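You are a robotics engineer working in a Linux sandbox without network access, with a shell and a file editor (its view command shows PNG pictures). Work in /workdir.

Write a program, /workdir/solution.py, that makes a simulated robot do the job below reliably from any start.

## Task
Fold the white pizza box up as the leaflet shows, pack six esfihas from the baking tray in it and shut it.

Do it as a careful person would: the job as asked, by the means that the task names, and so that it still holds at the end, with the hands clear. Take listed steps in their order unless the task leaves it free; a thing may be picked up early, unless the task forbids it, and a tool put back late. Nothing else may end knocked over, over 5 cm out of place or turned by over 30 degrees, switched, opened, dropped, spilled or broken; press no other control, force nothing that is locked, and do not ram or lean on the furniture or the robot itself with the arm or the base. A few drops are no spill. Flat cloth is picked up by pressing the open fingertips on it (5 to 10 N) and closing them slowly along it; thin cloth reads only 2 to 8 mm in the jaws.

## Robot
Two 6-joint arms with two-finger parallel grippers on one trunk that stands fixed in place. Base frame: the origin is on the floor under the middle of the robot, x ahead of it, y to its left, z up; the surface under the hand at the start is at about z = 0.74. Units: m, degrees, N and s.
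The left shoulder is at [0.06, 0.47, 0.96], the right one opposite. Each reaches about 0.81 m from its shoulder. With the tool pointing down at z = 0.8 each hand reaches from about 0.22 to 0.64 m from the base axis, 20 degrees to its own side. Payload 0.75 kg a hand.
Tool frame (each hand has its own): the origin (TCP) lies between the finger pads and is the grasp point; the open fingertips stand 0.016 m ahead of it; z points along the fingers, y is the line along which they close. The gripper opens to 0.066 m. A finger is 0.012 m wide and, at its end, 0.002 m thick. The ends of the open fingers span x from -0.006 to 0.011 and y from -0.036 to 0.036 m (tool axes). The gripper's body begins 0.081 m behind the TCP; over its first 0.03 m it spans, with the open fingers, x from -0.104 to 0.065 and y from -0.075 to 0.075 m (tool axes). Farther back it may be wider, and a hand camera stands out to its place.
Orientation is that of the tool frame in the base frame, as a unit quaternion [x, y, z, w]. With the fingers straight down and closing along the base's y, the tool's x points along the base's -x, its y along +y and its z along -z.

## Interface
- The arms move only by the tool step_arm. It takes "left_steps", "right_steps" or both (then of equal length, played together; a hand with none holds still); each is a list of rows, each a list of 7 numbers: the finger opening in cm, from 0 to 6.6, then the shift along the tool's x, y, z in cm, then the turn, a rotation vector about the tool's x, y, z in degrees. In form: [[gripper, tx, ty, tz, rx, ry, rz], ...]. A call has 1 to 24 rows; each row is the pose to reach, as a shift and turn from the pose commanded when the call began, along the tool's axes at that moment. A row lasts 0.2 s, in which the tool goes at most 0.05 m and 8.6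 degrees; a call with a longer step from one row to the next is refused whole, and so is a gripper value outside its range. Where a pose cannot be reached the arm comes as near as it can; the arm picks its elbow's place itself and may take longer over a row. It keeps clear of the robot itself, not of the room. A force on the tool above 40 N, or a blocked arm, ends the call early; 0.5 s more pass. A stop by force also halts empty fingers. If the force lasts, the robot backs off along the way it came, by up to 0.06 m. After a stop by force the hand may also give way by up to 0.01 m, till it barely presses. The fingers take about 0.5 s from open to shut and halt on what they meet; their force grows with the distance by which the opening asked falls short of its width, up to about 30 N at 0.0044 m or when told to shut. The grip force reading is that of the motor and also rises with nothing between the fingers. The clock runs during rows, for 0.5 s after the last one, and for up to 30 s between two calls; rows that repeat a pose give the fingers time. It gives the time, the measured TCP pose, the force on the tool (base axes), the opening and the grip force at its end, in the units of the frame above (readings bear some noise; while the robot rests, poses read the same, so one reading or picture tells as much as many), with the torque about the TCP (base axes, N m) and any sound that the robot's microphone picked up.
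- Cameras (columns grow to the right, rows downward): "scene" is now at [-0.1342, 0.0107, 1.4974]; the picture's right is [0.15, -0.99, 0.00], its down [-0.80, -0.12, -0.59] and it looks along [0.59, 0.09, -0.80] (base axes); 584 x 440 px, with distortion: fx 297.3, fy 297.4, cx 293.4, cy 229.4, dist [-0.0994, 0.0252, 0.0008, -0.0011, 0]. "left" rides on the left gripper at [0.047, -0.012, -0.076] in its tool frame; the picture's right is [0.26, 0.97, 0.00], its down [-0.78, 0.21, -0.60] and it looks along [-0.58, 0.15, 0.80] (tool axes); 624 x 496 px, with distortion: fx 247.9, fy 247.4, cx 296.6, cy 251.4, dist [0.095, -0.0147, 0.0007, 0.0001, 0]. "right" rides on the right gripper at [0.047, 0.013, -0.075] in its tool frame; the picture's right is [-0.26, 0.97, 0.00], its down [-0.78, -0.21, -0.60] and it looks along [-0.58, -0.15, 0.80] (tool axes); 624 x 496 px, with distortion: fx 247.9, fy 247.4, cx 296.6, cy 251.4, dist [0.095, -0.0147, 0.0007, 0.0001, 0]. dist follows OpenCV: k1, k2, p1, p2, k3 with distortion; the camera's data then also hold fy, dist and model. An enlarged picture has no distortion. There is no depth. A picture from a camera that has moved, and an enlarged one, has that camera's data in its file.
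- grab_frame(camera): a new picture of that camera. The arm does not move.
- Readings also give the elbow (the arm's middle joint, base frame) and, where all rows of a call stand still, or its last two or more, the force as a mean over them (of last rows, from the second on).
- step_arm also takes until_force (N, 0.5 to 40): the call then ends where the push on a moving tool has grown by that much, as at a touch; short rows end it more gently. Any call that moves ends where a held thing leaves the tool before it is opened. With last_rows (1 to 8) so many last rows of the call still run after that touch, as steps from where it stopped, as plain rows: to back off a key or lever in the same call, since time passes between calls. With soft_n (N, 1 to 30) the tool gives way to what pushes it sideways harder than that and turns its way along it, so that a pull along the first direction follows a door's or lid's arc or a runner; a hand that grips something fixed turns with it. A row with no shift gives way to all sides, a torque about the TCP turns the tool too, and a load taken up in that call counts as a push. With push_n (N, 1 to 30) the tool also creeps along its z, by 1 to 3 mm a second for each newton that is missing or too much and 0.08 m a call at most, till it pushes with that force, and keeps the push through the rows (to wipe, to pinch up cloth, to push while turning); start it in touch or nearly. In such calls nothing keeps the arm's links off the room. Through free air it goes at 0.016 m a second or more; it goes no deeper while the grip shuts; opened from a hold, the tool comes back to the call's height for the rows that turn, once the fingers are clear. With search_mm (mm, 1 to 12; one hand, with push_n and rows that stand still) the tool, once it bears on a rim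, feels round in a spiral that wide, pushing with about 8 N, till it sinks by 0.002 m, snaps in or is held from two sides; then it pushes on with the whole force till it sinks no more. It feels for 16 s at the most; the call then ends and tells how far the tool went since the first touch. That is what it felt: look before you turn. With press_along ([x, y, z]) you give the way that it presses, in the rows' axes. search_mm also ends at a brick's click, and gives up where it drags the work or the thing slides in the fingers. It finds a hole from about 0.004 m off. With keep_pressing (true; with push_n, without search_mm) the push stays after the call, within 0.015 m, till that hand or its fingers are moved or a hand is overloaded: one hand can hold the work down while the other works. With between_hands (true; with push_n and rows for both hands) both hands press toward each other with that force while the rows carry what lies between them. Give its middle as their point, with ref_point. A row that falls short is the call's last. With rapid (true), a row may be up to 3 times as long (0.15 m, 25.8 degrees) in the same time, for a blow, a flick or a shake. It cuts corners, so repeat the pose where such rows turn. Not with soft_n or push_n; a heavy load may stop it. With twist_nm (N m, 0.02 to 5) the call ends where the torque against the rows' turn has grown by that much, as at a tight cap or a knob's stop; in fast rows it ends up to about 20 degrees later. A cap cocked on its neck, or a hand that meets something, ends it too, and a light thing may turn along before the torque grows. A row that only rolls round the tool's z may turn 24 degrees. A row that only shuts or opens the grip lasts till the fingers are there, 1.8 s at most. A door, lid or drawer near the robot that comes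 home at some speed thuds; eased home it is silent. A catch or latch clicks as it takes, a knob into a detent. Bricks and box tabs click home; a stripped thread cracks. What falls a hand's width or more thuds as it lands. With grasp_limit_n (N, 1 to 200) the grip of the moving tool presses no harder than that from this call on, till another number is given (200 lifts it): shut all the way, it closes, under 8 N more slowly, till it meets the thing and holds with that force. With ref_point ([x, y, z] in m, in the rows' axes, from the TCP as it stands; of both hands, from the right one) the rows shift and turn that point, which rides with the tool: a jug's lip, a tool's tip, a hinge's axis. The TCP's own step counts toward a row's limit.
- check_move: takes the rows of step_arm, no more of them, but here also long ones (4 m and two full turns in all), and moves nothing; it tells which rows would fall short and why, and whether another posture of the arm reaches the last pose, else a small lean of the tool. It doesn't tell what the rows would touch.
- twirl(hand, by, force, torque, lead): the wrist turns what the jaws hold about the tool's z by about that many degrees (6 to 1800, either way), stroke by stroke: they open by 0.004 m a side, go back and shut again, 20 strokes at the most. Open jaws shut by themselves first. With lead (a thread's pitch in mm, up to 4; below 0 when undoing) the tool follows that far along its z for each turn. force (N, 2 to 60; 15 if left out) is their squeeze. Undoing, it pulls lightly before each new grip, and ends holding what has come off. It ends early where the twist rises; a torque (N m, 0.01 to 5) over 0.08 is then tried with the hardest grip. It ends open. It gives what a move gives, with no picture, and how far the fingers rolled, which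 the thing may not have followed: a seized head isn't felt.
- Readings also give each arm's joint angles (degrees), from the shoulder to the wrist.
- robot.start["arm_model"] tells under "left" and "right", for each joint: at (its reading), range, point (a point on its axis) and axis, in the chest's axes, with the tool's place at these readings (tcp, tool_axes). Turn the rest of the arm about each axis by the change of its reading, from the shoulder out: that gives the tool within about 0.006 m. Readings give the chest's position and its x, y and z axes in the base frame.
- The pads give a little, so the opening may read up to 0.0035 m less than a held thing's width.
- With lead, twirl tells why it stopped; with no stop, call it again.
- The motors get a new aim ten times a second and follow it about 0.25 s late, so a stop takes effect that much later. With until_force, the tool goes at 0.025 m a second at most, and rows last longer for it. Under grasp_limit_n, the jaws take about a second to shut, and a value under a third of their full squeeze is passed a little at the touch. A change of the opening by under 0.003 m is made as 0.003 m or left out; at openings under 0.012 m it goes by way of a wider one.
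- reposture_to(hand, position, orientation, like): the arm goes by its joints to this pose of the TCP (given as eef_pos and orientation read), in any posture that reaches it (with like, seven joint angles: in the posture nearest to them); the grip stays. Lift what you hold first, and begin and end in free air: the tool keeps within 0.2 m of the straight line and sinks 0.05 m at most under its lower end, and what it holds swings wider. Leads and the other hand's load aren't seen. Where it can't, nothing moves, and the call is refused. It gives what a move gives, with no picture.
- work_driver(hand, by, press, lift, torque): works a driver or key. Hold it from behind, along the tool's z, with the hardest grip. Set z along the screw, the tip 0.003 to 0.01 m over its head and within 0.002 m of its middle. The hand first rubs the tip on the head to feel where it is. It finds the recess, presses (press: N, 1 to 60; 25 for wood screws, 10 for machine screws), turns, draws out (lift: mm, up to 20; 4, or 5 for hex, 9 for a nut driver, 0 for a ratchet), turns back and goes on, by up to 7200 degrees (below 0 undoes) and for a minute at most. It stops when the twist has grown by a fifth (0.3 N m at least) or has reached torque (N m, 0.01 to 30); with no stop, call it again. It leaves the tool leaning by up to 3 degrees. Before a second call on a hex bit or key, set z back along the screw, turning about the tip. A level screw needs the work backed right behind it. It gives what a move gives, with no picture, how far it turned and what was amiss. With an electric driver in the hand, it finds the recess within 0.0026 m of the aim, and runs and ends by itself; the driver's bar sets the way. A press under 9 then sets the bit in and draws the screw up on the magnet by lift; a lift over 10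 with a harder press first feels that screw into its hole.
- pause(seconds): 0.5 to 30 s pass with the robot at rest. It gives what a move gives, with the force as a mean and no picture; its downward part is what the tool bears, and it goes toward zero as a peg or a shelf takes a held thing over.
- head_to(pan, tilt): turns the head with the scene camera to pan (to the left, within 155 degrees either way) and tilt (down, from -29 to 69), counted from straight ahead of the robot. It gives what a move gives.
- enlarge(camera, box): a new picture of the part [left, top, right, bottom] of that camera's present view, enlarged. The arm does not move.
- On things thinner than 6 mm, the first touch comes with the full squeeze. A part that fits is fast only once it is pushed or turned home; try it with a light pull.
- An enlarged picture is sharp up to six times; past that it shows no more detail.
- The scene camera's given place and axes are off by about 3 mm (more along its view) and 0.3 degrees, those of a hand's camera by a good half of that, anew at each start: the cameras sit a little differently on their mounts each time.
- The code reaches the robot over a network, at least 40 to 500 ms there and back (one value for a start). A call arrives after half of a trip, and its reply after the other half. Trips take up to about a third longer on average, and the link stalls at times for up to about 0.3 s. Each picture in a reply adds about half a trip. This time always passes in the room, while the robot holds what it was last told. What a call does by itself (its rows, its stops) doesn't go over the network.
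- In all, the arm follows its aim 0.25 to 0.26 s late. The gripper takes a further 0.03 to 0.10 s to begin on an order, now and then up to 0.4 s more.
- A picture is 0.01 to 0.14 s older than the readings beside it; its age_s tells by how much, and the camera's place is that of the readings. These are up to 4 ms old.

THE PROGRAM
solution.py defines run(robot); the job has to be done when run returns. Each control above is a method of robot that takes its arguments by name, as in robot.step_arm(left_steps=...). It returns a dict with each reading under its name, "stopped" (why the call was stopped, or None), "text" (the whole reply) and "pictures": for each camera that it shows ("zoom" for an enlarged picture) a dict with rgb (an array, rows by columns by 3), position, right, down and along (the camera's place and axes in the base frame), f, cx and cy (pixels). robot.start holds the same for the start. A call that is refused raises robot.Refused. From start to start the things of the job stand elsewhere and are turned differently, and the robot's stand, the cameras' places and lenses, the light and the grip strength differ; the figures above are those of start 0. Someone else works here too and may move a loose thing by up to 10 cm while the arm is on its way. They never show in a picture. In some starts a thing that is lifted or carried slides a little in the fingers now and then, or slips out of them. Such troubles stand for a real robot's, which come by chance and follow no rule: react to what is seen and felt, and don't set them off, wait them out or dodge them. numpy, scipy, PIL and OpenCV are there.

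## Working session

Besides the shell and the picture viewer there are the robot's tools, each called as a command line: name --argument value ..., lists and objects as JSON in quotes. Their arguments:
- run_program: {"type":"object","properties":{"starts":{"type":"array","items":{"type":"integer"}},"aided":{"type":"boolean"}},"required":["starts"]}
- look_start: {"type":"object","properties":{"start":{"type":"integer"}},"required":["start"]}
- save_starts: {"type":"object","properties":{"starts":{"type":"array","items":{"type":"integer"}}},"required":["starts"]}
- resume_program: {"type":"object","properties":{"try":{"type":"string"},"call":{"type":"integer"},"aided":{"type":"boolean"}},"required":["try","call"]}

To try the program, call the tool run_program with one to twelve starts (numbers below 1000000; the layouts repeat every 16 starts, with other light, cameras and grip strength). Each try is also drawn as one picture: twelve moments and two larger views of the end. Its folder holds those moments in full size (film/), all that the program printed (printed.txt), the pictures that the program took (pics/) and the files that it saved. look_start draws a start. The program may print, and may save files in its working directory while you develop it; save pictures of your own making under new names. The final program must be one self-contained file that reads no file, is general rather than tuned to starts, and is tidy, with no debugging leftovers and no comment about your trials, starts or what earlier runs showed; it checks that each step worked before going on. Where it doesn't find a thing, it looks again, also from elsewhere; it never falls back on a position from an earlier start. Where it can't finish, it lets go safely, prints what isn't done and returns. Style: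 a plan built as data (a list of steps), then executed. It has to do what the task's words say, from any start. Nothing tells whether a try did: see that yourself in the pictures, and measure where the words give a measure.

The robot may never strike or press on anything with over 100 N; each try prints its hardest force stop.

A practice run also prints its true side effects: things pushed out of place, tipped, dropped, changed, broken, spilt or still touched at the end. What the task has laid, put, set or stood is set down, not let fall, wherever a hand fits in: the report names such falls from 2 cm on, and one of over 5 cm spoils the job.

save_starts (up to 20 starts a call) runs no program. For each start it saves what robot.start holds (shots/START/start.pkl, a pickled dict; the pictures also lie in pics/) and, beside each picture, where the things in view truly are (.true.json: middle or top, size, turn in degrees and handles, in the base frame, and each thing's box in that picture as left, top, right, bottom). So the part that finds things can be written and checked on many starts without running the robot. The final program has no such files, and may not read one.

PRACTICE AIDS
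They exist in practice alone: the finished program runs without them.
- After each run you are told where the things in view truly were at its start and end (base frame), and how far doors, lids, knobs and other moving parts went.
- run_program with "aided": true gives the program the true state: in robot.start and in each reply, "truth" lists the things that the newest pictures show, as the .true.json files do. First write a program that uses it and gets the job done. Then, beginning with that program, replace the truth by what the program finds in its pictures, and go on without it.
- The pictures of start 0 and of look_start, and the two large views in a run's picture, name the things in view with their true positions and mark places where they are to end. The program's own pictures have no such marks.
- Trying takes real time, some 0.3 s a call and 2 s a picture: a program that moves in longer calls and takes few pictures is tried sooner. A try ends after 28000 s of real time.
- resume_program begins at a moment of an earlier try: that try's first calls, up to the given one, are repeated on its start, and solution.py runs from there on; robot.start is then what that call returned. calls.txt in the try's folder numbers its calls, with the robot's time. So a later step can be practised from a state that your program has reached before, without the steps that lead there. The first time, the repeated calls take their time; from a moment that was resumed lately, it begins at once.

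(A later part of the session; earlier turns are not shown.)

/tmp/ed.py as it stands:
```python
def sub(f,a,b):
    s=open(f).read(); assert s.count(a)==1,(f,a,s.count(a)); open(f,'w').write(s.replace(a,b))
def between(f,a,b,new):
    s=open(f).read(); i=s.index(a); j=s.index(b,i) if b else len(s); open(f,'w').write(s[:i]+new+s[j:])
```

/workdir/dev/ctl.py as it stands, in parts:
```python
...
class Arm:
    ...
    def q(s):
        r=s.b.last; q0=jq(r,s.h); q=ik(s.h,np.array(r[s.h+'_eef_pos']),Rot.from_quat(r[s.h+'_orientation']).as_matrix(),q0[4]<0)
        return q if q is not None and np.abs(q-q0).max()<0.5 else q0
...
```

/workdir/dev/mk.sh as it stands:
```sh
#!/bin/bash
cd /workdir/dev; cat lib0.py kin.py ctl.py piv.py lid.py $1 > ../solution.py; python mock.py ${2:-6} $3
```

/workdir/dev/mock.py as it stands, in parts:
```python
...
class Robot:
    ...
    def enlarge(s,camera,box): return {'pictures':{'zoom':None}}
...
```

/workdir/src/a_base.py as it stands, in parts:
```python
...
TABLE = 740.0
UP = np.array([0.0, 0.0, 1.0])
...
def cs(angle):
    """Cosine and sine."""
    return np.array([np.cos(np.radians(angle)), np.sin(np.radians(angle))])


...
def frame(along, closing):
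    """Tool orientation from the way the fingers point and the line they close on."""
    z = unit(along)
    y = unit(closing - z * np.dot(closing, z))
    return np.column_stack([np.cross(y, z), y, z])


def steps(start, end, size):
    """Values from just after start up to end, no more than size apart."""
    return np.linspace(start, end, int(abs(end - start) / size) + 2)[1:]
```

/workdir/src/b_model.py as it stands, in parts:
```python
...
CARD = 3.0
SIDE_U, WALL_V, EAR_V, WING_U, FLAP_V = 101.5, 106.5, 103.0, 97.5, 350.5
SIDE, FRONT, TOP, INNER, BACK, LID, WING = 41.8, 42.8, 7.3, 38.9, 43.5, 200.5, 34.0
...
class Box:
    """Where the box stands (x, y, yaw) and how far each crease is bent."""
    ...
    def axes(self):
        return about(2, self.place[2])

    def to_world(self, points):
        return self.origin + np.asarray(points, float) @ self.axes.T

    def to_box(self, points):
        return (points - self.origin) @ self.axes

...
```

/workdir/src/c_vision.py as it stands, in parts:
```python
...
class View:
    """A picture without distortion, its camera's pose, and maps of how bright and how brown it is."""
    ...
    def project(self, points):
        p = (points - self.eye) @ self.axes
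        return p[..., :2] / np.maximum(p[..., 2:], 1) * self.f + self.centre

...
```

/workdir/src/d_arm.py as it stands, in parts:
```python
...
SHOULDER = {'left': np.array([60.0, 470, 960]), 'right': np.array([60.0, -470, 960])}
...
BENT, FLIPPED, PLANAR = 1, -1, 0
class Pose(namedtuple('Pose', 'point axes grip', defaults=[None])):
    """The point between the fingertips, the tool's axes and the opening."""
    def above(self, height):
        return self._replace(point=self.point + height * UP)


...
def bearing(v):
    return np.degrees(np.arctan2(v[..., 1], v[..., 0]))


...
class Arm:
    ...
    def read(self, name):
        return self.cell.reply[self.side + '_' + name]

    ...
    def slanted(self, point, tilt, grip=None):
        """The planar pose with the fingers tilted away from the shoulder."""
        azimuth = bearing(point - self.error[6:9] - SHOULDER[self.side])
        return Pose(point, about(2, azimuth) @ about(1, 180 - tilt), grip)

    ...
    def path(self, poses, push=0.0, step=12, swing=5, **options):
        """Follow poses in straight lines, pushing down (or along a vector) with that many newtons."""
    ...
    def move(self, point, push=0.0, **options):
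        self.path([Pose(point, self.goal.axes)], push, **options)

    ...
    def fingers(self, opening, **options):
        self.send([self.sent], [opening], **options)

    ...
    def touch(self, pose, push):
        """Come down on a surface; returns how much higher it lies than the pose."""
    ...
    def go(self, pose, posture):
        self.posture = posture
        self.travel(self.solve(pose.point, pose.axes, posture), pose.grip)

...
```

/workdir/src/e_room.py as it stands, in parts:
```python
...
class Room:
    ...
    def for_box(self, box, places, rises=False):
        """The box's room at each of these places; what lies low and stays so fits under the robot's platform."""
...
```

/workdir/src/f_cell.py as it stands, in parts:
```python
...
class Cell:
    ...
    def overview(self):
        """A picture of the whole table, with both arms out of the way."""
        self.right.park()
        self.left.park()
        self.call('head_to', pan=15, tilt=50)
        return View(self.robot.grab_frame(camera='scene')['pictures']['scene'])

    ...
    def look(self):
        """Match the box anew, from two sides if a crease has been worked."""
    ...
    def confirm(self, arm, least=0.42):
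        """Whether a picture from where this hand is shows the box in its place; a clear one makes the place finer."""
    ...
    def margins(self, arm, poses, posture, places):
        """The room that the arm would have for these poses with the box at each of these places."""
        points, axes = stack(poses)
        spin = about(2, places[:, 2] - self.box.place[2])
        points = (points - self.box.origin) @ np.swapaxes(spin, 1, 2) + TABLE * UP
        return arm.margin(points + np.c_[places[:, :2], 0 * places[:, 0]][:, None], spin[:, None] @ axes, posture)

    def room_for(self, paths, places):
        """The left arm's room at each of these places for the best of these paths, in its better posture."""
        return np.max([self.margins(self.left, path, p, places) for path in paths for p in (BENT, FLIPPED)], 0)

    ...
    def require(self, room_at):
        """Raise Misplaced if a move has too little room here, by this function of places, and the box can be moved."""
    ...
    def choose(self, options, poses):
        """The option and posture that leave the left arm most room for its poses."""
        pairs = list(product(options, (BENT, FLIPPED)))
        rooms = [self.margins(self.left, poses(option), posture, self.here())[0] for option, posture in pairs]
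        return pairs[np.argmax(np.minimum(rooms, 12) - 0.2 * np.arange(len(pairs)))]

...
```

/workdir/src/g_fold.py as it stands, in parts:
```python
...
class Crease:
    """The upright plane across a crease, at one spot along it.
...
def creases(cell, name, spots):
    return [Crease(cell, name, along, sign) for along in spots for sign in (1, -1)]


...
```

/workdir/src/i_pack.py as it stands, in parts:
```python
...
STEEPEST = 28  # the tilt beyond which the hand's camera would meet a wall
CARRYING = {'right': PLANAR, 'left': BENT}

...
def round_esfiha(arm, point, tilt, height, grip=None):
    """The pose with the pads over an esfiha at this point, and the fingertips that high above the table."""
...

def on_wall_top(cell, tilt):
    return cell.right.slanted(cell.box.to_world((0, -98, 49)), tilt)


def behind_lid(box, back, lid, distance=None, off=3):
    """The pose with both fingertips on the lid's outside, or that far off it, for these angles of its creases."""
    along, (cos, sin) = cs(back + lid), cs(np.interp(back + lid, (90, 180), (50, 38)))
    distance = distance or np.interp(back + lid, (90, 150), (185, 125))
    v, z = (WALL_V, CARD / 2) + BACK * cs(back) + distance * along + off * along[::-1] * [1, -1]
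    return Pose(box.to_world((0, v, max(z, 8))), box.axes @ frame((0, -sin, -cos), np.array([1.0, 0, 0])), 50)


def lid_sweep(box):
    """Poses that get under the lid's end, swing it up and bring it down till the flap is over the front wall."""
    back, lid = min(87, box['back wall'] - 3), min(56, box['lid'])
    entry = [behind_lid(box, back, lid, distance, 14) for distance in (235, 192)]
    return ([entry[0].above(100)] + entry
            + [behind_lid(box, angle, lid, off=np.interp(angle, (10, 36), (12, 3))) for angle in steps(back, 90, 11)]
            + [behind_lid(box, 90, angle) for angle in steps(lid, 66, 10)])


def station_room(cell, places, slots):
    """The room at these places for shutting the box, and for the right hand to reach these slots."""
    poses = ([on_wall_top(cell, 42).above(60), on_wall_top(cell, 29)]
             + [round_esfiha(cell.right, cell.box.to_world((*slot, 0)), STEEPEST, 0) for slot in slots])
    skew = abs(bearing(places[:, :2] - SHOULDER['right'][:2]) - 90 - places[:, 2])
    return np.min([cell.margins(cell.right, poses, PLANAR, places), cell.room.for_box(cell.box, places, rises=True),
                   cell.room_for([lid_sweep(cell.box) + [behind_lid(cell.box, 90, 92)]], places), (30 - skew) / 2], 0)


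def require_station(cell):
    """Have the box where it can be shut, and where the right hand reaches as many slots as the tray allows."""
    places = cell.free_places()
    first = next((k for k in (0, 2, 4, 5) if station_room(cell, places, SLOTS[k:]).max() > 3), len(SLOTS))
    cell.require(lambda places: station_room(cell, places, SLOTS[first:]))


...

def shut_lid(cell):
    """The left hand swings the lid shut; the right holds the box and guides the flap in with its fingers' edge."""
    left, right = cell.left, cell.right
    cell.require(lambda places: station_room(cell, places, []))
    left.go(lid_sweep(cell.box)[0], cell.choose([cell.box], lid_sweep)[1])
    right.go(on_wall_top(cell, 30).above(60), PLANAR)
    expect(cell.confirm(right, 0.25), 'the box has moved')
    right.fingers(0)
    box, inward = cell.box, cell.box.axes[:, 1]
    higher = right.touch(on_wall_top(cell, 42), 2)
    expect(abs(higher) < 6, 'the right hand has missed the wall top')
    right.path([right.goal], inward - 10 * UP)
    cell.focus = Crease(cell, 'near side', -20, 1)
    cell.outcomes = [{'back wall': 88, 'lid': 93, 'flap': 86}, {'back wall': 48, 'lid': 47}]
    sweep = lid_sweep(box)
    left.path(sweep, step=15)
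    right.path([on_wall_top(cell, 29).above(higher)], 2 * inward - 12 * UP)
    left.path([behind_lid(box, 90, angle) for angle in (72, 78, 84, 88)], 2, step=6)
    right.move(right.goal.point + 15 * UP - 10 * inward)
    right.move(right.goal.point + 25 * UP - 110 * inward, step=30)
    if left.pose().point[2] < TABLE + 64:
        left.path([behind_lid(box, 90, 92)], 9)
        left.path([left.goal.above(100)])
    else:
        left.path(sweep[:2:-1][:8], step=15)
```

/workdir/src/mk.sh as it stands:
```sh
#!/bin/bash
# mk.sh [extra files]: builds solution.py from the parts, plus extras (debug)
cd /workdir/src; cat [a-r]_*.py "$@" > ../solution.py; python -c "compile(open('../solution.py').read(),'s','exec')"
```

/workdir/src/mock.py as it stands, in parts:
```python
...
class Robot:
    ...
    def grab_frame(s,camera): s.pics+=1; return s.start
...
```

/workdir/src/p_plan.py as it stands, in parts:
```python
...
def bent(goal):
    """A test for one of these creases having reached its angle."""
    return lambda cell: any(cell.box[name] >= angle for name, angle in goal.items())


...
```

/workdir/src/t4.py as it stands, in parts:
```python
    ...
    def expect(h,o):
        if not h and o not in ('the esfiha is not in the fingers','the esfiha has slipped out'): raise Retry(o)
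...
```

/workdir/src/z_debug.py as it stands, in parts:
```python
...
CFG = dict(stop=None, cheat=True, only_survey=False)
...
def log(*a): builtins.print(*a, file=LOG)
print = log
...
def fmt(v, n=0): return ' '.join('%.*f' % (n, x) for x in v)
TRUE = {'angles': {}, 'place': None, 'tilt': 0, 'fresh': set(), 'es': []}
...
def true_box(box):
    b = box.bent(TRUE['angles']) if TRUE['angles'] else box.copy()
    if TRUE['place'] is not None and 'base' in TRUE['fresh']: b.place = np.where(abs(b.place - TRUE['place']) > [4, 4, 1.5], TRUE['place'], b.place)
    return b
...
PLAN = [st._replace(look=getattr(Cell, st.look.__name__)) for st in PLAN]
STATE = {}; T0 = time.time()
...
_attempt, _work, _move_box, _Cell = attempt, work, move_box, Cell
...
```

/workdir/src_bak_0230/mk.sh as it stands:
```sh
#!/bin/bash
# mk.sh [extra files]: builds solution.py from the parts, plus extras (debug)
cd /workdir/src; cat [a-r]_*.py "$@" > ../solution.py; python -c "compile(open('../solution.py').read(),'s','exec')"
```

View /workdir/runs/100_start1/film.png

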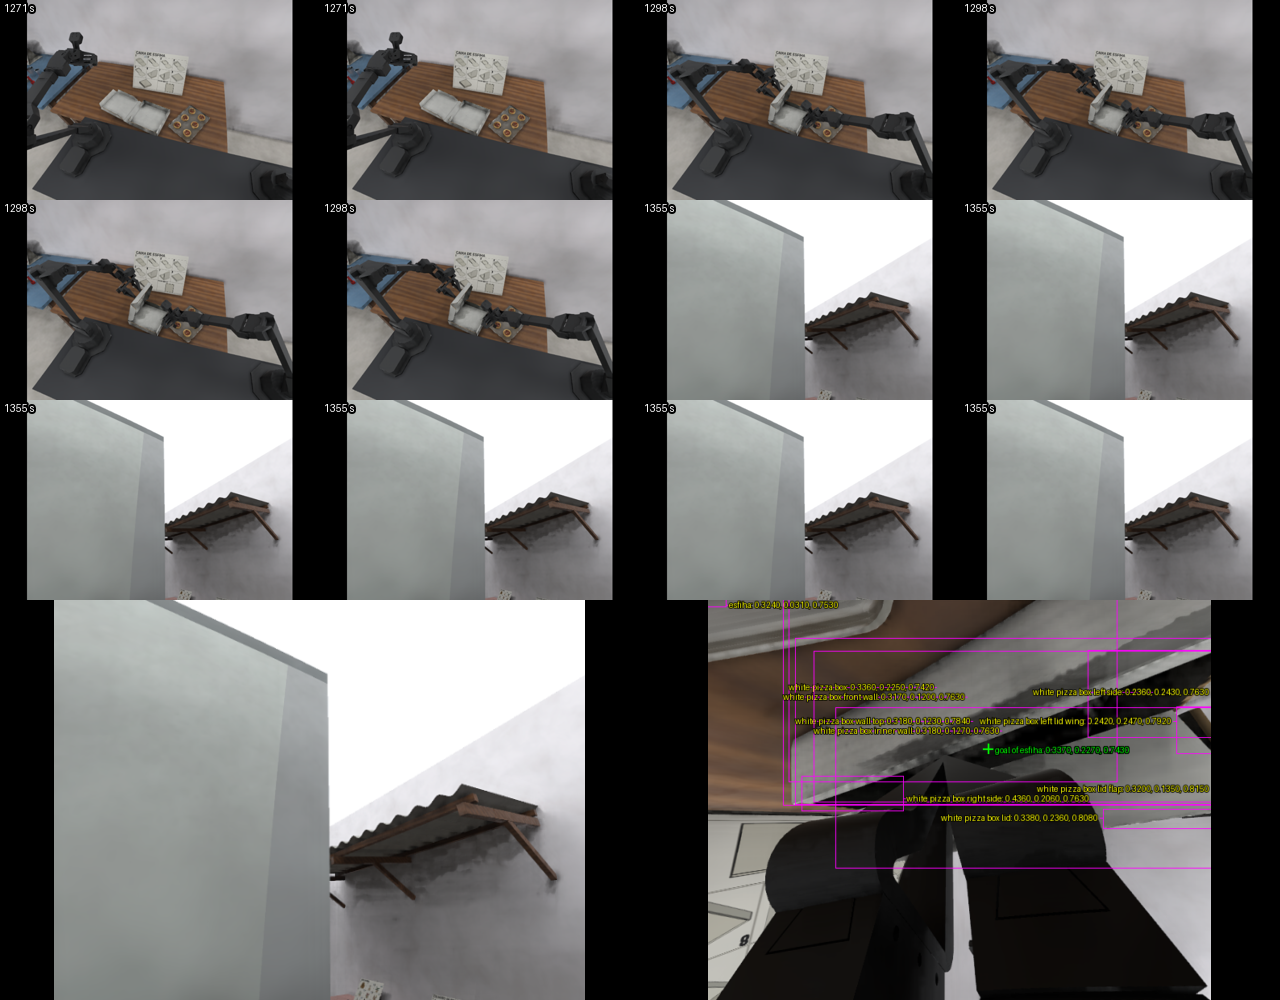

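```bash
cd /workdir/src; cat c_vision.py
```

```text
# ---------------------------------------------------------------- seeing

class View:
    """A picture without distortion, its camera's pose, and maps of how bright and how brown it is."""

    def __init__(self, picture):
        self.f, self.centre = float(picture['f']), np.array([picture['cx'], picture['cy']], float)
        rgb = np.ascontiguousarray(picture['rgb'][..., :3])
        if picture.get('dist') is not None:
            lens = np.array([[self.f, 0, self.centre[0]], [0, picture.get('fy', self.f), self.centre[1]], [0, 0, 1]])
            square = lens.copy()
            square[1, 1] = self.f
            rgb = cv2.undistort(rgb, lens, np.array(picture['dist'], float), None, square)
        self.rgb = cv2.GaussianBlur(rgb.astype(np.float32), (0, 0), 0.6)
        self.stated = self.eye, self.axes = (1000 * np.array(picture['position'], float),
                                             np.column_stack([unit(picture[k]) for k in ('right', 'down', 'along')]))
        self.shift = np.zeros(3)
        # White is the brightest of what lies well below the horizon.
        pixels = np.stack(np.meshgrid(np.arange(0, rgb.shape[1], 3), np.arange(0, rgb.shape[0], 3)), -1)
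        below = self.rgb[::3, ::3][unit(self.rays(pixels))[..., 2] < -0.35]
        self.rgb /= below[below[:, 2] >= np.percentile(below[:, 2], 95)].mean(0)
        red, self.light = self.rgb[..., 0], np.ascontiguousarray(self.rgb[..., 2])
        self.brown = (red - self.light) / (red + self.light + np.float32(0.1))

    def project(self, points):
        p = (points - self.eye) @ self.axes
        return p[..., :2] / np.maximum(p[..., 2:], 1) * self.f + self.centre

    def rays(self, pixels):
        p = (pixels - self.centre) / self.f
        return np.concatenate([p, np.ones_like(p[..., :1])], -1) @ self.axes.T

    def on_level(self, pixels, z):
        rays = self.rays(np.asarray(pixels, float))
        return self.eye + rays * (z - self.eye[2]) / rays[..., 2:]

    def covers(self, pixels, border=3):
        return ((pixels > border) & (pixels < np.array(self.light.shape[::-1]) - 1 - border)).all(-1)

    @staticmethod
    def sample(image, pixels):
        return cv2.remap(image, pixels.astype(np.float32), None, cv2.INTER_LINEAR, borderMode=cv2.BORDER_CONSTANT)


Edges = namedtuple('Edges', 'points panel pixels normals weights')


def expected_edges(view, box, panels=None):
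    """The points where a white face should end against the table or a cut edge, with normals off the face."""
    frames = box.frames()
    chosen = slice(None) if panels is None else panels[SLABS.panel]
    panel = SLABS.panel[chosen]
    points = np.einsum('nij,nj->ni', frames[0][panel], SLABS.points[chosen]) + frames[1][panel]
    pixels = view.project(points)
    along = view.project(points + np.einsum('nij,nj->ni', frames[0][panel], SLABS.tangents[chosen])) - pixels
    scale = view.f / np.linalg.norm(points - view.eye, axis=1)
    keep = view.covers(pixels) & (view.f < scale * 2.2 * ((points - view.eye) @ view.axes[:, 2]))
    points, panel, pixels, along, scale = (a[keep] for a in (points, panel, pixels, along, scale))
    normals = unit(along[:, ::-1] * [1, -1])
    aside = normals * 0.3 * scale[:, None]
    rays = view.rays(np.vstack([pixels - aside, pixels + aside]))
    before, after = box.shows_face(view.eye, rays, frames).reshape(2, -1)
    normals[after] *= -1
    weights = np.minimum(1, np.linalg.norm(along, axis=1) / scale)
    return Edges(*(a[before != after] for a in (points, panel, pixels, normals, weights)))


def edge_evidence(view, edges, reach):
    """Across each edge: offsets in pixels, the step down from white there, and whether the robot hides it."""
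    offsets = np.arange(-reach - 2, reach + 2.1, 0.5)
    line = edges.pixels[:, None] + edges.normals[:, None] * offsets[:, None]
    beside = edges.normals[:, None, ::-1] * [1.5, -1.5]
    light, brown = (sum(view.sample(image, line + k * beside) for k in (-1, 0, 1)) / 3
                    for image in (view.light, view.brown))
    step = (light[:, 2:-6] - light[:, 6:-2]) / (light[:, 1:-7] + 0.05)
    browner = np.maximum(brown[:, 6:-2], brown[:, 8:]) - brown[:, :-8]
    step *= np.clip(browner / 0.08, 0, 1) * np.clip((light[:, 1:-7] - 0.3) / 0.1, 0, 1)
    hidden = ((light < 0.42) & (brown < 0.1)).mean(1) > 0.4
    return offsets[4:-4], step, hidden


def edge_score(view, box, panels=None, reach=1.5):
    """How many of the expected edge points are in the picture, and how many should be."""
    edges = expected_edges(view, box, panels)
    if not len(edges.points):
        return 0.0, 0.0
    _, step, hidden = edge_evidence(view, edges, reach)
    found = np.clip(step.max(1) / 0.2, 0, 1)
    return edges.weights @ found, edges.weights @ np.maximum(found, ~hidden)


Matches = namedtuple('Matches', 'points panel gradients misses weights')


def match_edges(view, box, reach):
    """Edge points with their miss in pixels, and the miss's gradient for a shift of each point."""
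    edges = expected_edges(view, box)
    if not len(edges.points):
        raise Retry('the box is out of view')
    offsets, step, _ = edge_evidence(view, edges, reach)
    best = (np.minimum(step, 0.2 + 0.2 * step) * (1 - 0.3 * (offsets / reach) ** 2)).argmax(1)
    rows = np.arange(len(best))
    low, peak, high = (step[rows, np.clip(best + k, 0, len(offsets) - 1)] for k in (-1, 0, 1))
    misses = -offsets[best] - np.clip(0.25 * (high - low) / np.maximum(2 * peak - low - high, 1e-3), -0.5, 0.5)
    slant = (edges.normals * (edges.pixels - view.centre)).sum(1)
    depth = (edges.points - view.eye) @ view.axes[:, 2]
    gradients = np.c_[edges.normals * view.f, -slant] @ view.axes.T / depth[:, None]
    weights = edges.weights * np.clip((peak - 0.06) / 0.1, 0, 1)
    return Matches(edges.points, edges.panel, gradients, misses, weights)


def swing_columns(matches, axes, pivots):
    """Change of each miss per degree that the points swing about each of these axes."""
    moved = np.cross(axes, matches.points[:, None] - pivots)
    return np.radians(np.einsum('nkj,nj->nk', moved, matches.gradients))


def robust_step(columns, misses, weights, scale, offset, spread):
    """Least-squares change that discounts far misses, under a prior that wants the offset undone."""
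    change = np.zeros(columns.shape[1])
    for width in (2 * scale, scale, scale):
        left = misses + columns @ change
        weighted = columns.T * weights / (1 + (left / width) ** 2) ** 2 / (2 * scale) ** 2
        change = -np.linalg.solve(weighted @ columns + np.diag(spread ** -2.0), weighted @ misses + offset / spread ** 2)
    return change


def search_place(view, box, radius, swing, pitch):
    """Coarse search for the place where the box's outline has card inside it and table outside."""
    edges = expected_edges(view, box)
    scale = view.f / np.linalg.norm(edges.points - view.eye, axis=1, keepdims=True)
    card = np.clip((view.light - 0.35) / 0.15, 0, 1) * (view.brown < 0.14) - (view.brown > 0.2)
    card = cv2.GaussianBlur(card.astype(np.float32), (0, 0), max(1.0, pitch * scale.mean() / 3))
    pixels = np.vstack([edges.pixels + edges.normals * scale * k * pitch for k in (-0.8, 0.8)])
    face = box.shows_face(view.eye, view.rays(pixels))
    points = view.on_level(pixels, np.tile(edges.points[:, 2:], (2, 1)))
    every = max(1, len(points) // 400)
    points, signs = box.to_box(points)[::every], np.where(face, 1 / face.mean(), -1 / (1 - face.mean()))[::every]
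    shifts = np.arange(-radius, radius + 1, pitch)
    shifts = np.stack(np.meshgrid(shifts, shifts, [0]), -1).reshape(-1, 3)
    best = (-np.inf, None)
    for yaw in np.arange(-swing, swing + 0.1, pitch / 3):
        moved = Box(box.place + [0, 0, yaw]).to_world(points) + shifts[:, None]
        scores = view.sample(card, view.project(moved)) @ signs / len(signs)
        scores -= 1e-4 * (np.linalg.norm(shifts, axis=1) + abs(yaw))
        best = max(best, (scores.max(), (*shifts[scores.argmax()][:2], yaw)))
    return Box(box.place + best[1], box.angles)


def refine(views, box, spread, reaches, leeway=(30, 30, 10)):
    """Fit place and angles to the edges, and let each camera shift a little.

    The spread tells how far each angle may be from the given one, the leeway the same for the place.
    """
    fitted, count = box.copy(), len(NAMES) + 2
    spread = np.r_[leeway, spread[1:], np.ones(3 * len(views))]
    for reach in reaches:
        parts = []
        for view, own in zip(views, np.eye(len(views))):
            matches = match_edges(view, fitted, reach)
            swings = swing_columns(matches, *fitted.frames()[2:]) * CARRIES.T[matches.panel]
            parts.append((np.c_[matches.gradients[:, :2], swings, -np.kron(own, matches.gradients)],
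                          matches.misses, matches.weights))
        offset = np.concatenate([fitted.place - box.place, (fitted.angles - box.angles)[1:]]
                                + [view.shift for view in views])
        change = robust_step(*map(np.concatenate, zip(*parts)), 0.25 * reach, offset, spread)
        fitted.place += change[:3]
        fitted.angles[1:] += change[3:count]
        for view, shift in zip(views, change[count:].reshape(-1, 3)):
            view.eye, view.shift = view.eye + shift, view.shift + shift
    return fitted


def align_camera(view, box):
    """Move a view's camera until the box's edges fit, and note how firmly they hold it."""
    eye, axes = view.eye, view.axes
    for reach in (40, 30, 20, 12, 8, 5, 3, 2, 2):
        matches = match_edges(view, box, reach)
        columns = -np.c_[matches.gradients, swing_columns(matches, np.eye(3), view.eye)]
        offset = np.r_[view.eye - eye, turn_of(view.axes @ axes.T)]
        change = robust_step(columns, matches.misses, matches.weights, 0.25 * reach, offset, np.repeat([12.0, 4], 3))
        view.eye, view.axes = view.eye + change[:3], turn(change[3:]) @ view.axes
    scatter = 4 * np.linalg.inv(columns.T * matches.weights @ columns + 1e-3 * np.eye(6))
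    view.firmness = np.linalg.inv(np.linalg.cholesky(scatter + np.diag(np.repeat([0.7, 0.15], 3) ** 2)))
    return agreement([view], box) > 0.55


def scan_angle(views, box, name, span):
    """Set one crease to the angle within this span that explains the most edges."""
    trial, panels, expected = box.copy(), CARRIES[NAMES.index(name)], box[name]
    angles = np.arange(max(-12, expected - span), min(126, expected + span), 0.5 if name in LONG else 1.5)
    scores = []
    for trial[name] in angles:
        found, due = np.sum([edge_score(view, trial, panels) for view in views], 0)
        scores.append(found - 0.3 * due - abs(trial[name] - expected) / 30)
    box[name] = angles[np.convolve(np.pad(scores, 1, 'edge'), [1, 2, 1], 'valid').argmax()]


def agreement(views, box):
    found, due = np.sum([edge_score(view, box, reach=2) for view in views], 0)
    return found / (due + 10)


def locate(views, box, outcomes):
    """Match the box to pictures, after a move that may have left its creases at any of these angles."""
    best = (0, None)
    guesses = [box.bent(outcome) for outcome in outcomes] + [box]
    loose = {part for outcome in outcomes for name in outcome for part in lineage(name)[:1 if name in LONG else 3]}
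    loose = [name for name in NAMES[1:] if name in loose]
    spread = np.where(np.isin(NAMES, loose), 3 * GIVE, GIVE)
    for radius, swing, pitch in ((25, 6, 5), (130, 30, 10)):
        for guess in guesses:
            trial = refine(views, search_place(views[0], guess, radius, swing, pitch), spread, (8, 5, 3))
            for span in (120, 12) if loose else ():
                for name in loose:
                    scan_angle(views, trial, name, span)
                trial = refine(views, trial, FIXED, (5, 3))
            trial = refine(views, trial.bent({n: guess[n] for n in NAMES if n not in loose}), spread, (5, 3, 2, 2))
            best = max(best, (agreement(views, trial), trial), key=lambda pair: pair[0])
        if best[0] > 0.6:
            break
    if best[0] > 0.45:
        # A slight change in a crease that was left alone is taken for noise.
        return best[1].bent({name: box[name] for name in NAMES if name not in loose
                             and abs(best[1][name] - box[name]) < 0.5 * GIVE[NAMES.index(name)]})


def find_esfihas(view, middle, radius):
    """The middles of the dark fillings in light crusts that lie round this point."""
    span = np.arange(-radius, radius + 1, 1.5)
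    grid = np.stack(np.meshgrid(middle[0] + span, middle[1] + span, [TABLE + 14]), -1)[:, :, 0]
    pixels = view.project(grid)
    rgb, food = view.sample(view.rgb, pixels), view.sample(view.brown, pixels) > 0.15
    offsets = 1.5 * np.mgrid[-24:25, -24:25]
    distance, quarters = np.hypot(*offsets), [(a * offsets[0] >= 0) & (b * offsets[1] >= 0)
                                              for a, b in product((1, -1), repeat=2)]

    def ring(image, inner, outer, part=True):
        kernel = (distance >= inner) & (distance < outer) & part
        return cv2.filter2D(image.astype(np.float32), -1, kernel / kernel.sum(), borderType=cv2.BORDER_CONSTANT)

    yellow = rgb[..., 1] - rgb[..., 2]
    crust, filling = np.min([ring(yellow, 16, 24, part) for part in quarters], 0), ring(yellow, 0, 12)
    likeness = (crust - filling) / (ring(rgb[..., 0], 0, 24) + 0.1) * ring(food, 0, 23) ** 3
    score = likeness + 0.5 * (ring(food, 20, 26) - ring(food, 26, 32)) * (likeness > 0.015)
    peaks = (score == ndimage.maximum_filter(score, 25)) & (score > 0.2) & (likeness > 0.02)
    return list(grid[peaks][np.argsort(-score[peaks])])
```

```bash
cd /workdir/src; python - <<'EOF'
exec(open('/tmp/ed.py').read())
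between('i_pack.py','def on_wall_top(','def require_station(','''def on_wall_top(cell, tilt):
    """The pose with the lower corner of the right hand's shut fingertips on the front wall."""
    pose = cell.right.slanted(cell.box.to_world((0, -103, 46)), tilt)
    return pose._replace(point=pose.point - 5.5 * pose.axes[:, 0])


def behind_lid(box, back, lid, distance=None, off=3):
    """The pose with both fingertips on the lid's outside, or that far off it, for these angles of its creases.

    Toward the end they slide away from the hinge and so drag the back wall upright: else the wings land on the ears.
    """
    along, (cos, sin) = cs(back + lid), cs(np.interp(back + lid, (90, 180), (50, 41)))
    distance = distance or np.interp(back + lid, (90, 138, 158, 166), (185, 108, 121, 130))
    v, z = (WALL_V, CARD / 2) + BACK * cs(back) + distance * along + off * along[::-1] * [1, -1]
    return Pose(box.to_world((0, v, max(z, 8))), box.axes @ frame((0, -sin, -cos), np.array([1.0, 0, 0])), 50)


def lid_sweep(box):
    """Poses that get under the lid's end, swing it up and bring it down till the flap is over the front wall."""
    back, lid = min(87, box['back wall'] - 3), min(48, box['lid'])
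    entry = [behind_lid(box, back, lid, distance, 14) for distance in (235, 192)]
    return ([entry[0].above(100)] + entry
            + [behind_lid(box, angle, lid, off=np.interp(angle, (10, 36), (12, 3))) for angle in steps(back, 90, 11)]
            + [behind_lid(box, 90, angle) for angle in np.r_[steps(lid, 48, 10), 58, 68]])


def station_room(cell, places, slots):
    """The room at these places for shutting the box, and for the right hand to reach these slots."""
    poses = ([on_wall_top(cell, 35).above(60), on_wall_top(cell, 54), on_wall_top(cell, 26)]
             + [round_esfiha(cell.right, cell.box.to_world((*slot, 0)), STEEPEST, 0) for slot in slots])
    skew = abs(bearing(places[:, :2] - SHOULDER['right'][:2]) - 90 - places[:, 2])
    return np.min([cell.margins(cell.right, poses, PLANAR, places), cell.room.for_box(cell.box, places, rises=True),
                   cell.room_for([lid_sweep(cell.box) + [behind_lid(cell.box, 90, 92)]], places), (30 - skew) / 2], 0)


''')
between('i_pack.py','def shut_lid(',None,'''def guide_flap(cell, sweep, higher):
    """Swing the lid over, bend the flap in with the right fingers' edge, and let it slide down that into the box."""
    left, right, inward = cell.left, cell.right, cell.box.axes[:, 1]
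    left.path(sweep, step=15)
    right.path([on_wall_top(cell, 26).above(higher)], 2 * inward - 12 * UP)
    for angle in (71, 74, 78, 82, 87):
        left.path([behind_lid(cell.box, 90, angle)], -2 * (inward + UP), step=6)
        expect(np.linalg.norm(left.read('force')) < 32, 'the lid does not go down')
    expect(left.pose().point[2] < TABLE + 68, 'the flap does not go in')


def shut_lid(cell):
    """The left hand swings the lid shut and presses it home; the right holds the box and guides the flap."""
    left, right = cell.left, cell.right
    cell.require(lambda places: station_room(cell, places, []))
    left.go(lid_sweep(cell.box)[0], cell.choose([cell.box], lid_sweep)[1])
    right.go(on_wall_top(cell, 35).above(60), PLANAR)
    expect(cell.confirm(right, 0.25), 'the box has moved')
    right.fingers(0)
    box, inward, sweep = cell.box, cell.box.axes[:, 1], lid_sweep(cell.box)
    higher = right.touch(on_wall_top(cell, 54), 2)
    expect(abs(higher) < 6, 'the right hand has missed the wall top')
    right.path([right.goal], inward - 10 * UP)
    cell.focus, cell.outcomes = Crease(cell, 'near side', -20, 1), [SHUT, AJAR]
    try:
        guide_flap(cell, sweep, higher)
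        last = [([behind_lid(box, 90, 92)], 9), ([behind_lid(box, 90, 92).above(100)], 0)]
    except Retry as reason:
        print('again:', reason)
        left.path([behind_lid(box, 90, 52)])
        last = [(lid_sweep(box.bent(AJAR))[-3::-1], 0)]
    right.move(right.goal.point + 12 * UP - 10 * inward)
    right.move(right.goal.point + 25 * UP - 110 * inward, step=30)
    for poses, push in last:
        left.path(poses, push)
''')
sub('i_pack.py',"CARRYING = {","SHUT, AJAR = {'back wall': 87, 'lid': 93, 'flap': 86}, {'back wall': 49, 'lid': 48}\nCARRYING = {")
EOF
cat > cfg.py <<'EOF'
def aim(cell):
    r=cell.robot; v=View(r.grab_frame(camera='scene')['pictures']['scene']); c=v.project(cell.box.to_world((0,40,50))).astype(int)
    r.enlarge(camera='scene',box=[int(c[0]-80),int(c[1]-65),int(c[0]+80),int(c[1]+55)])
def st(cell,tag):
    A=TRUE['angles']; p=cell.box.to_box(cell.left.pose().point); q=cell.box.to_box(cell.right.pose().point)
    log('T',tag,'bw %.0f l %.0f f %.0f'%(A['back wall'],A['lid'],A['flap']),'L',fmt(p[1:]),'F',fmt(np.array(cell.left.read('force'))@cell.box.axes),'R',fmt(q[1:]),'F',fmt(np.array(cell.right.read('force'))@cell.box.axes),'box',fmt(TRUE['place']),'' if 'back wall' in TRUE['fresh'] else 'stale')
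def exp(cell):
    left, right = cell.left, cell.right
    left.go(lid_sweep(cell.box)[0], cell.choose([cell.box], lid_sweep)[1])
    right.go(on_wall_top(cell, 35).above(60), PLANAR)
    cell.confirm(right, 0.25)
    right.fingers(0)
    box, inward = cell.box, cell.box.axes[:, 1]
    higher = right.touch(on_wall_top(cell, 54), 2); log('T higher',higher)
    right.path([right.goal], inward - 10 * UP)
    sw=lid_sweep(box)
    left.path(sw[:-2], step=15); aim(cell)
    for dz,tilt in ((0,26),(4,26),(-4,26),(0,32),(0,20)):
        log('T ---',dz,tilt)
        try:
            left.path([p.above(dz) for p in sw[-3:]],step=15); st(cell,'pre')
            right.path([on_wall_top(cell, tilt).above(higher)], 2 * inward - 12 * UP); st(cell,'pivot')
            for a in (71,74):
                left.path([behind_lid(box,90,a).above(dz)], -2*(inward+UP), step=6); st(cell,'%.0f'%a)
                if np.linalg.norm(left.read('force'))>30 or TRUE['angles']['lid']>69: break
        except Retry as e: log('T stop',e); st(cell,'stop')
        left.path([behind_lid(box,90,48)],step=8)
        right.path([on_wall_top(cell, 54).above(higher)], inward - 10 * UP); st(cell,'back')
CFG['resume']=exp
EOF
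./mk.sh z_debug.py
```

```text
(no output)
```

resume_program --try "094_start1" --call 702 --aided true

```text
start 1: the program ran to its end; ended at 1357 s after 48 calls; force stops 0; side effects: esfiha box lid is still touched; esfiha box roll is still touched; picture: runs/101_start1/film.png
truly, at the start (base frame, m): white pizza box middle [0.351, 0.308, 0.741], turned -6.0 degrees; esfiha middle [0.427, -0.12, 0.753], turned 131.0 degrees; white pizza box inside top [0.351, 0.31, 0.743], turned -6.0 degrees; esfiha middle [0.467, -0.049, 0.753], turned 81.0 degrees; esfiha middle [0.324, 0.031, 0.753], turned -119.0 degrees; esfiha middle [0.356, -0.08, 0.753], turned 31.0 degrees; esfiha middle [0.284, -0.04, 0.753], turned -69.0 degrees; esfiha middle [0.396, -0.009, 0.753], turned -19.0 degrees; white pizza box right side middle [0.474, 0.296, 0.741], turned to 0.0 degrees (shut 90.0, open 0.0); white pizza box right front ear middle [0.46, 0.166, 0.741], turned to 0.0 degrees (shut 90.0, open 0.0); white pizza box front wall middle [0.338, 0.181, 0.741], turned to -0.0 degrees (shut 90.0, open 0.0); white pizza box wall top middle [0.336, 0.156, 0.741], turned to 0.0 degrees (shut 90.0, open 0.0); white pizza box right back ear middle [0.486, 0.423, 0.741], turned to 0.0 degrees (shut 90.0, open 0.0); leaflet middle [0.682, 0.249, 0.873], turned -84.0 degrees; white pizza box inner wall middle [0.333, 0.132, 0.741], turned to 0.0 degrees (shut 90.0, open 0.0); white pizza box back wall middle [0.364, 0.436, 0.741], turned to -0.0 degrees (shut 90.0, open 0.0)
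truly, at the end (base frame, m): white pizza box middle [0.341, 0.191, 0.742], turned -18.0 degrees; white pizza box inside top [0.341, 0.192, 0.743], turned -18.0 degrees; esfiha middle [0.322, 0.027, 0.753], turned -118.0 degrees; white pizza box wall top middle [0.309, 0.092, 0.784], turned to 94.8 degrees (shut 90.0, open 0.0); white pizza box lid middle [0.357, 0.241, 0.859], turned to 58.8 degrees (shut 90.0, open 0.0); white pizza box inner wall middle [0.31, 0.096, 0.763], turned to 84.2 degrees (shut 90.0, open 0.0); white pizza box front wall middle [0.308, 0.089, 0.763], turned to 89.3 degrees (shut 90.0, open 0.0); white pizza box left front ear middle [0.238, 0.115, 0.763], turned to 89.5 degrees (shut 90.0, open 0.0); white pizza box left lid wing middle [0.261, 0.257, 0.851], turned to 91.0 degrees (shut 90.0, open 0.0); white pizza box lid flap middle [0.332, 0.164, 0.928], turned to 77.1 degrees (shut 90.0, open 0.0); white pizza box back wall middle [0.376, 0.298, 0.762], turned to 72.2 degrees (shut 90.0, open 0.0); white pizza box right lid wing middle [0.445, 0.197, 0.851], turned to 89.9 degrees (shut 90.0, open 0.0); white pizza box left back ear middle [0.3, 0.313, 0.763], turned to 88.3 degrees (shut 90.0, open 0.0); white pizza box left side middle [0.244, 0.222, 0.763], turned to 89.8 degrees (shut 90.0, open 0.0); white pizza box right side middle [0.437, 0.159, 0.763], turned to 90.5 degrees (shut 90.0, open 0.0); baking tray middle [0.375, -0.048, 0.744], turned -118.0 degrees
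truly, parts that move: white pizza box right side turns from 90 (shut) to 0 (open) degrees: 0 at the start, 0 to 91.4 on the way, 90.5 at the end; white pizza box right front ear turns from 90 (shut) to 0 (open) degrees: 0 at the start, 0 to 0 on the way, 0 at the end; white pizza box front wall turns from 90 (shut) to 0 (open) degrees: -0 at the start, -0 to 89.8 on the way, 89.3 at the end; white pizza box wall top turns from 90 (shut) to 0 (open) degrees: 0 at the start, 0 to 94.9 on the way, 94.8 at the end; white pizza box right back ear turns from 90 (shut) to 0 (open) degrees: 0 at the start, 0 to 88.5 on the way, 88.5 at the end; white pizza box inner wall turns from 90 (shut) to 0 (open) degrees: 0 at the start, 0 to 87.6 on the way, 84.2 at the end; white pizza box back wall turns from 90 (shut) to 0 (open) degrees: -0 at the start, -0 to 90.7 on the way, 72.2 at the end; white pizza box lid flap turns from 90 (shut) to 0 (open) degrees: 55.2 at the start, 55.2 to 136.5 on the way, 77.1 at the end
done calls 46 real 101 f=77 nW=91 l=59 fW=90 nbe=82 bw=72 fbe=84 fs=91 wt=95 iw=84 fw=89 nfe=90 ns=90
```

```bash
cd /workdir; grep -A8 "^T\|Trace" runs/101_start1/log.txt | grep -v "^   [0-9]\|^--"
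```

```text
T higher -3.3163825668140134
T --- 0 26
T pre bw 91 l 65 f 55 L -2 95 F -5 3 3 R -102 44 F 0 0 14 box 339 212 -10 
T pivot bw 91 l 63 f 104 L -2 98 F -4 5 8 R -103 38 F -2 -9 12 box 339 210 -10 
T 71 bw 91 l 68 f 112 L -6 89 F -5 9 8 R -103 38 F -2 -7 12 box 339 210 -10 
T 74 bw 91 l 69 f 114 L -8 88 F -11 18 21 R -103 38 F -1 -10 13 box 339 210 -10 
T back bw 76 l 59 f 63 L 30 120 F 1 -1 -4 R -103 42 F 1 3 9 box 339 208 -11 
T --- 4 26
T pre bw 90 l 63 f 63 L -4 98 F -3 2 2 R -103 42 F 1 5 10 box 339 208 -11 
T pivot bw 91 l 60 f 92 L -3 103 F -7 10 16 R -104 36 F -3 -11 11 box 339 207 -11 
T 71 bw 91 l 60 f 92 L -3 103 F -12 21 28 R -105 36 F -2 -11 11 box 339 207 -11 
T back bw 77 l 58 f 63 L 29 119 F 1 -0 -3 R -104 42 F -1 2 12 box 341 204 -12 
T --- -4 26
T pre bw 91 l 67 f 63 L -4 89 F -5 3 3 R -104 41 F -1 2 12 box 341 204 -12 
T pivot bw 90 l 66 f 114 L -3 91 F -3 4 7 R -105 33 F -3 -10 10 box 341 203 -13 
T 71 bw 91 l 67 f 121 L -5 88 F -8 14 16 R -105 33 F -3 -11 9 box 341 203 -13 
T 74 bw 91 l 68 f 132 L -6 86 F -11 20 24 R -106 33 F -3 -11 12 box 341 203 -13 
T back bw 74 l 59 f 72 L 29 120 F -1 -0 -4 R -105 40 F -0 0 11 box 342 200 -14 
T --- 0 32
T pre bw 90 l 64 f 72 L -4 93 F -4 1 2 R -105 40 F -1 1 11 box 342 200 -14 
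T pivot bw 91 l 62 f 100 L -4 96 F -4 4 7 R -107 32 F -3 -9 10 box 342 199 -14 
T 71 bw 91 l 68 f 113 L -10 88 F -4 6 6 R -107 32 F -2 -8 10 box 342 199 -14 
T 74 bw 91 l 70 f 118 L -12 85 F -6 9 9 R -107 32 F -2 -8 10 box 342 199 -14 
T back bw 74 l 58 f 72 L 28 120 F -0 -0 -4 R -105 39 F 1 2 11 box 342 198 -14 
T --- 0 20
T pre bw 90 l 65 f 72 L -5 93 F -5 2 3 R -106 39 F -1 2 11 box 342 198 -14 
T pivot bw 84 l 69 f 120 L -2 94 F -4 6 4 R -108 23 F -4 -15 6 box 343 196 -14 
T 71 bw 89 l 66 f 134 L -9 91 F -6 8 11 R -108 23 F -3 -13 5 box 343 196 -14 
T 74 bw 90 l 67 f 136 L -10 90 F -9 14 21 R -109 21 F -2 -13 4 box 344 194 -15 
T back bw 72 l 59 f 77 L 29 120 F -0 -1 -4 R -106 35 F 2 7 6 box 347 188 -18 
```

```bash
cd /workdir; sed -n 1,30p runs/101_start1/log.txt | cut -c1-170; ls runs/101_start1/pics runs/101_start1/film
```

```text
RESUMED /workdir/state2/1270.70_0.3560.pkl 1271.2 [340.5 223.2 -10.2] [ 0.  92.4 88.2 90.   8.8 -2.5 55.2 92.7 89.  82.  91.3 92.4 88.9 84.5 89.9]
   1 reposture_to  f=55 nW=91 l=-2 fW=90 nbe=82 bw=9 fbe=84 fs=91
   3 reposture_to  wt=91 iw=88 fw=89 nfe=90
   4 swing_to r @ -1 -97 118 e -1 1 9 F -3 -6 1 g 65.9 0N ns=91 box 341 223 -10  
 confirm right True 5 pic 1 t 1279 place 339 222 -10 d -1.7 -0.1 -0.4  
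   6 fingers r @ -2 -98 115 e -1 0 6 F -2 -4 1 g 0.0 25N  box 341 223 -10  
   7 touch r @ -1 -100 59 e 1 -0 1 F 2 1 2 g 0.0 25N  box 341 223 -10  
   8 settle r @ -3 -101 57 e -1 -1 -1 F -3 -6 2 g 0.0 25N  box 341 223 -10  
   9 settle r @ -4 -100 58 e -2 1 -0 F -3 -8 3 g 0.0 25N  box 341 223 -10  
   10 settle r @ -0 -100 58 e 1 0 -0 F -2 -6 2 g 0.0 24N  box 341 223 -10  
   11 touch r @ -2 -100 48 e -0 1 2 F -2 -6 6 g 0.0 24N  box 341 223 -10  
T higher -3.3163825668140134
   12 exp r @ -3 -100 48 e -1 0 1 F 2 6 15 g 0.0 25N  box 341 223 -10  
   13 exp l @ -2 295 142 e 0 258 22 F 5 5 -3 g 49.8 0N l=7 wt=93 iw=86 box 340 214 -10 3 
   14 exp l @ -2 42 141 e -1 3 21 F 1 1 4 g 50.0 0N l=35 box 339 212 -10  
   15 exp l @ -2 39 120 e -0 0 1 F 1 1 4 g 49.8 0N l=43 box 339 212 -10  
T --- 0 26
   18 exp l @ -1 8 95 e 1 2 2 F -4 4 3 g 49.8 0N l=65 bw=91 box 339 212 -10  
T pre bw 91 l 65 f 55 L -2 95 F -5 3 3 R -102 44 F 0 0 14 box 339 212 -10 
   19 exp r @ -4 -90 38 e -2 -5 -7 F -4 -8 12 g 0.0 26N f=104 l=63 wt=95 iw=84 box 339 210 -10  
T pivot bw 91 l 63 f 104 L -2 98 F -4 5 8 R -103 38 F -2 -9 12 box 339 210 -10 
   20 exp l @ -0 6 89 e 1 4 1 F -3 10 8 g 49.8 0N f=112 l=68 box 339 210 -10  
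T 71 bw 91 l 68 f 112 L -6 89 F -5 9 8 R -103 38 F -2 -7 12 box 339 210 -10 
   21 exp l @ 0 5 88 e 2 8 5 F -8 19 21 g 50.9 3N f=114 box 339 210 -10  
T 74 bw 91 l 69 f 114 L -8 88 F -11 18 21 R -103 38 F -1 -10 13 box 339 210 -10 
   22 exp l @ -2 42 119 e -0 1 -0 F 0 -1 -4 g 50.0 0N f=105 l=75 bw=85 box 339 210 -10  
   23 exp r @ -3 -89 42 e -3 -3 -5 F 2 3 9 g 0.0 25N f=63 l=59 bw=76 box 339 208 -11  
T back bw 76 l 59 f 63 L 30 120 F 1 -1 -4 R -103 42 F 1 3 9 box 339 208 -11 
T --- 4 26
   24 exp l @ -2 11 98 e -0 1 1 F -3 2 2 g 50.0 0N l=63 bw=90 box 339 208 -11  
runs/101_start1/film:
00_1271s.png
01_1271s.png
02_1300s.png
03_1300s.png
04_1300s.png
05_1300s.png
06_1357s.png
07_1357s.png
08_1357s.png
09_1357s.png
10_1357s.png
11_1357s.png

runs/101_start1/pics:
764_zoom.json
764_zoom.png
769_right.json
769_right.png
780_scene.json
780_scene.png
781_zoom.json
781_zoom.png
812_scene.json
812_scene.png
```

```bash
cd /workdir/src; python - <<'EOF'
s=open('cfg.py').read()
s=s[:s.index('def exp(')]+'''def exp(cell):
    STATE['stage']=6; _work(cell, PLAN[6]); left, right = cell.left, cell.right
    for dz,dv,tilt in ((0,0,26),(4,-2,26),(-4,2,26),(0,-2,31)):
        log('T ---',dz,dv,tilt)
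        left.go(lid_sweep(cell.box)[0], cell.choose([cell.box], lid_sweep)[1])
        right.go(on_wall_top(cell, 35).above(60), PLANAR)
        if dz==0 and dv==0: cell.confirm(right, 0.25)
        right.fingers(0)
        box, inward = cell.box, cell.box.axes[:, 1]
        def top(t): p=on_wall_top(cell,t); return p._replace(point=p.point+dv*inward)
        higher = right.touch(top(54), 2); log('T higher',higher)
        right.path([right.goal], inward - 10 * UP)
        sw=lid_sweep(box)
        left.path(sw[:-2], step=15); aim(cell)
        try:
            left.path([p.above(dz) for p in sw[-2:]],step=15); st(cell,'pre')
            right.path([top(tilt).above(higher)], 2 * inward - 12 * UP); st(cell,'pivot')
            for a in (71,74,77):
                left.path([behind_lid(box,90,a).above(dz)], -2*(inward+UP), step=6); st(cell,'%.0f'%a)
                if np.linalg.norm(left.read('force'))>30 or TRUE['angles']['lid']>72: break
        except Retry as e: log('T stop',e); st(cell,'stop')
        left.path([behind_lid(box, 90, 52)])
        right.move(right.goal.point + 12 * UP - 10 * inward)
        right.move(right.goal.point + 25 * UP - 110 * inward, step=30); st(cell,'back')
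        left.path(lid_sweep(box.bent(AJAR))[-3::-1]); st(cell,'ajar')
        cell.focus, cell.outcomes = Crease(cell, 'near side', -20, 1), [SHUT, AJAR]
        try: cell.look()
        except Retry as e: log('T look',e)
        v=cell.overview(); aim(cell); pickle.dump((cell.robot.pic,TRUE),open('ajar%d.pkl'%cell.robot.n,'wb'))
        cell.box=Box(TRUE['place'],true_box(cell.box).angles)
CFG['resume']=exp
'''
s=s.replace("p=cell.box.to_box(cell.left.pose().point); q=cell.box.to_box(cell.right.pose().point)","B=Box(TRUE['place']); p=B.to_box(cell.left.pose().point); q=B.to_box(cell.right.pose().point)")
open('cfg.py','w').write(s)
EOF
./mk.sh z_debug.py
```

```text
(no output)
```

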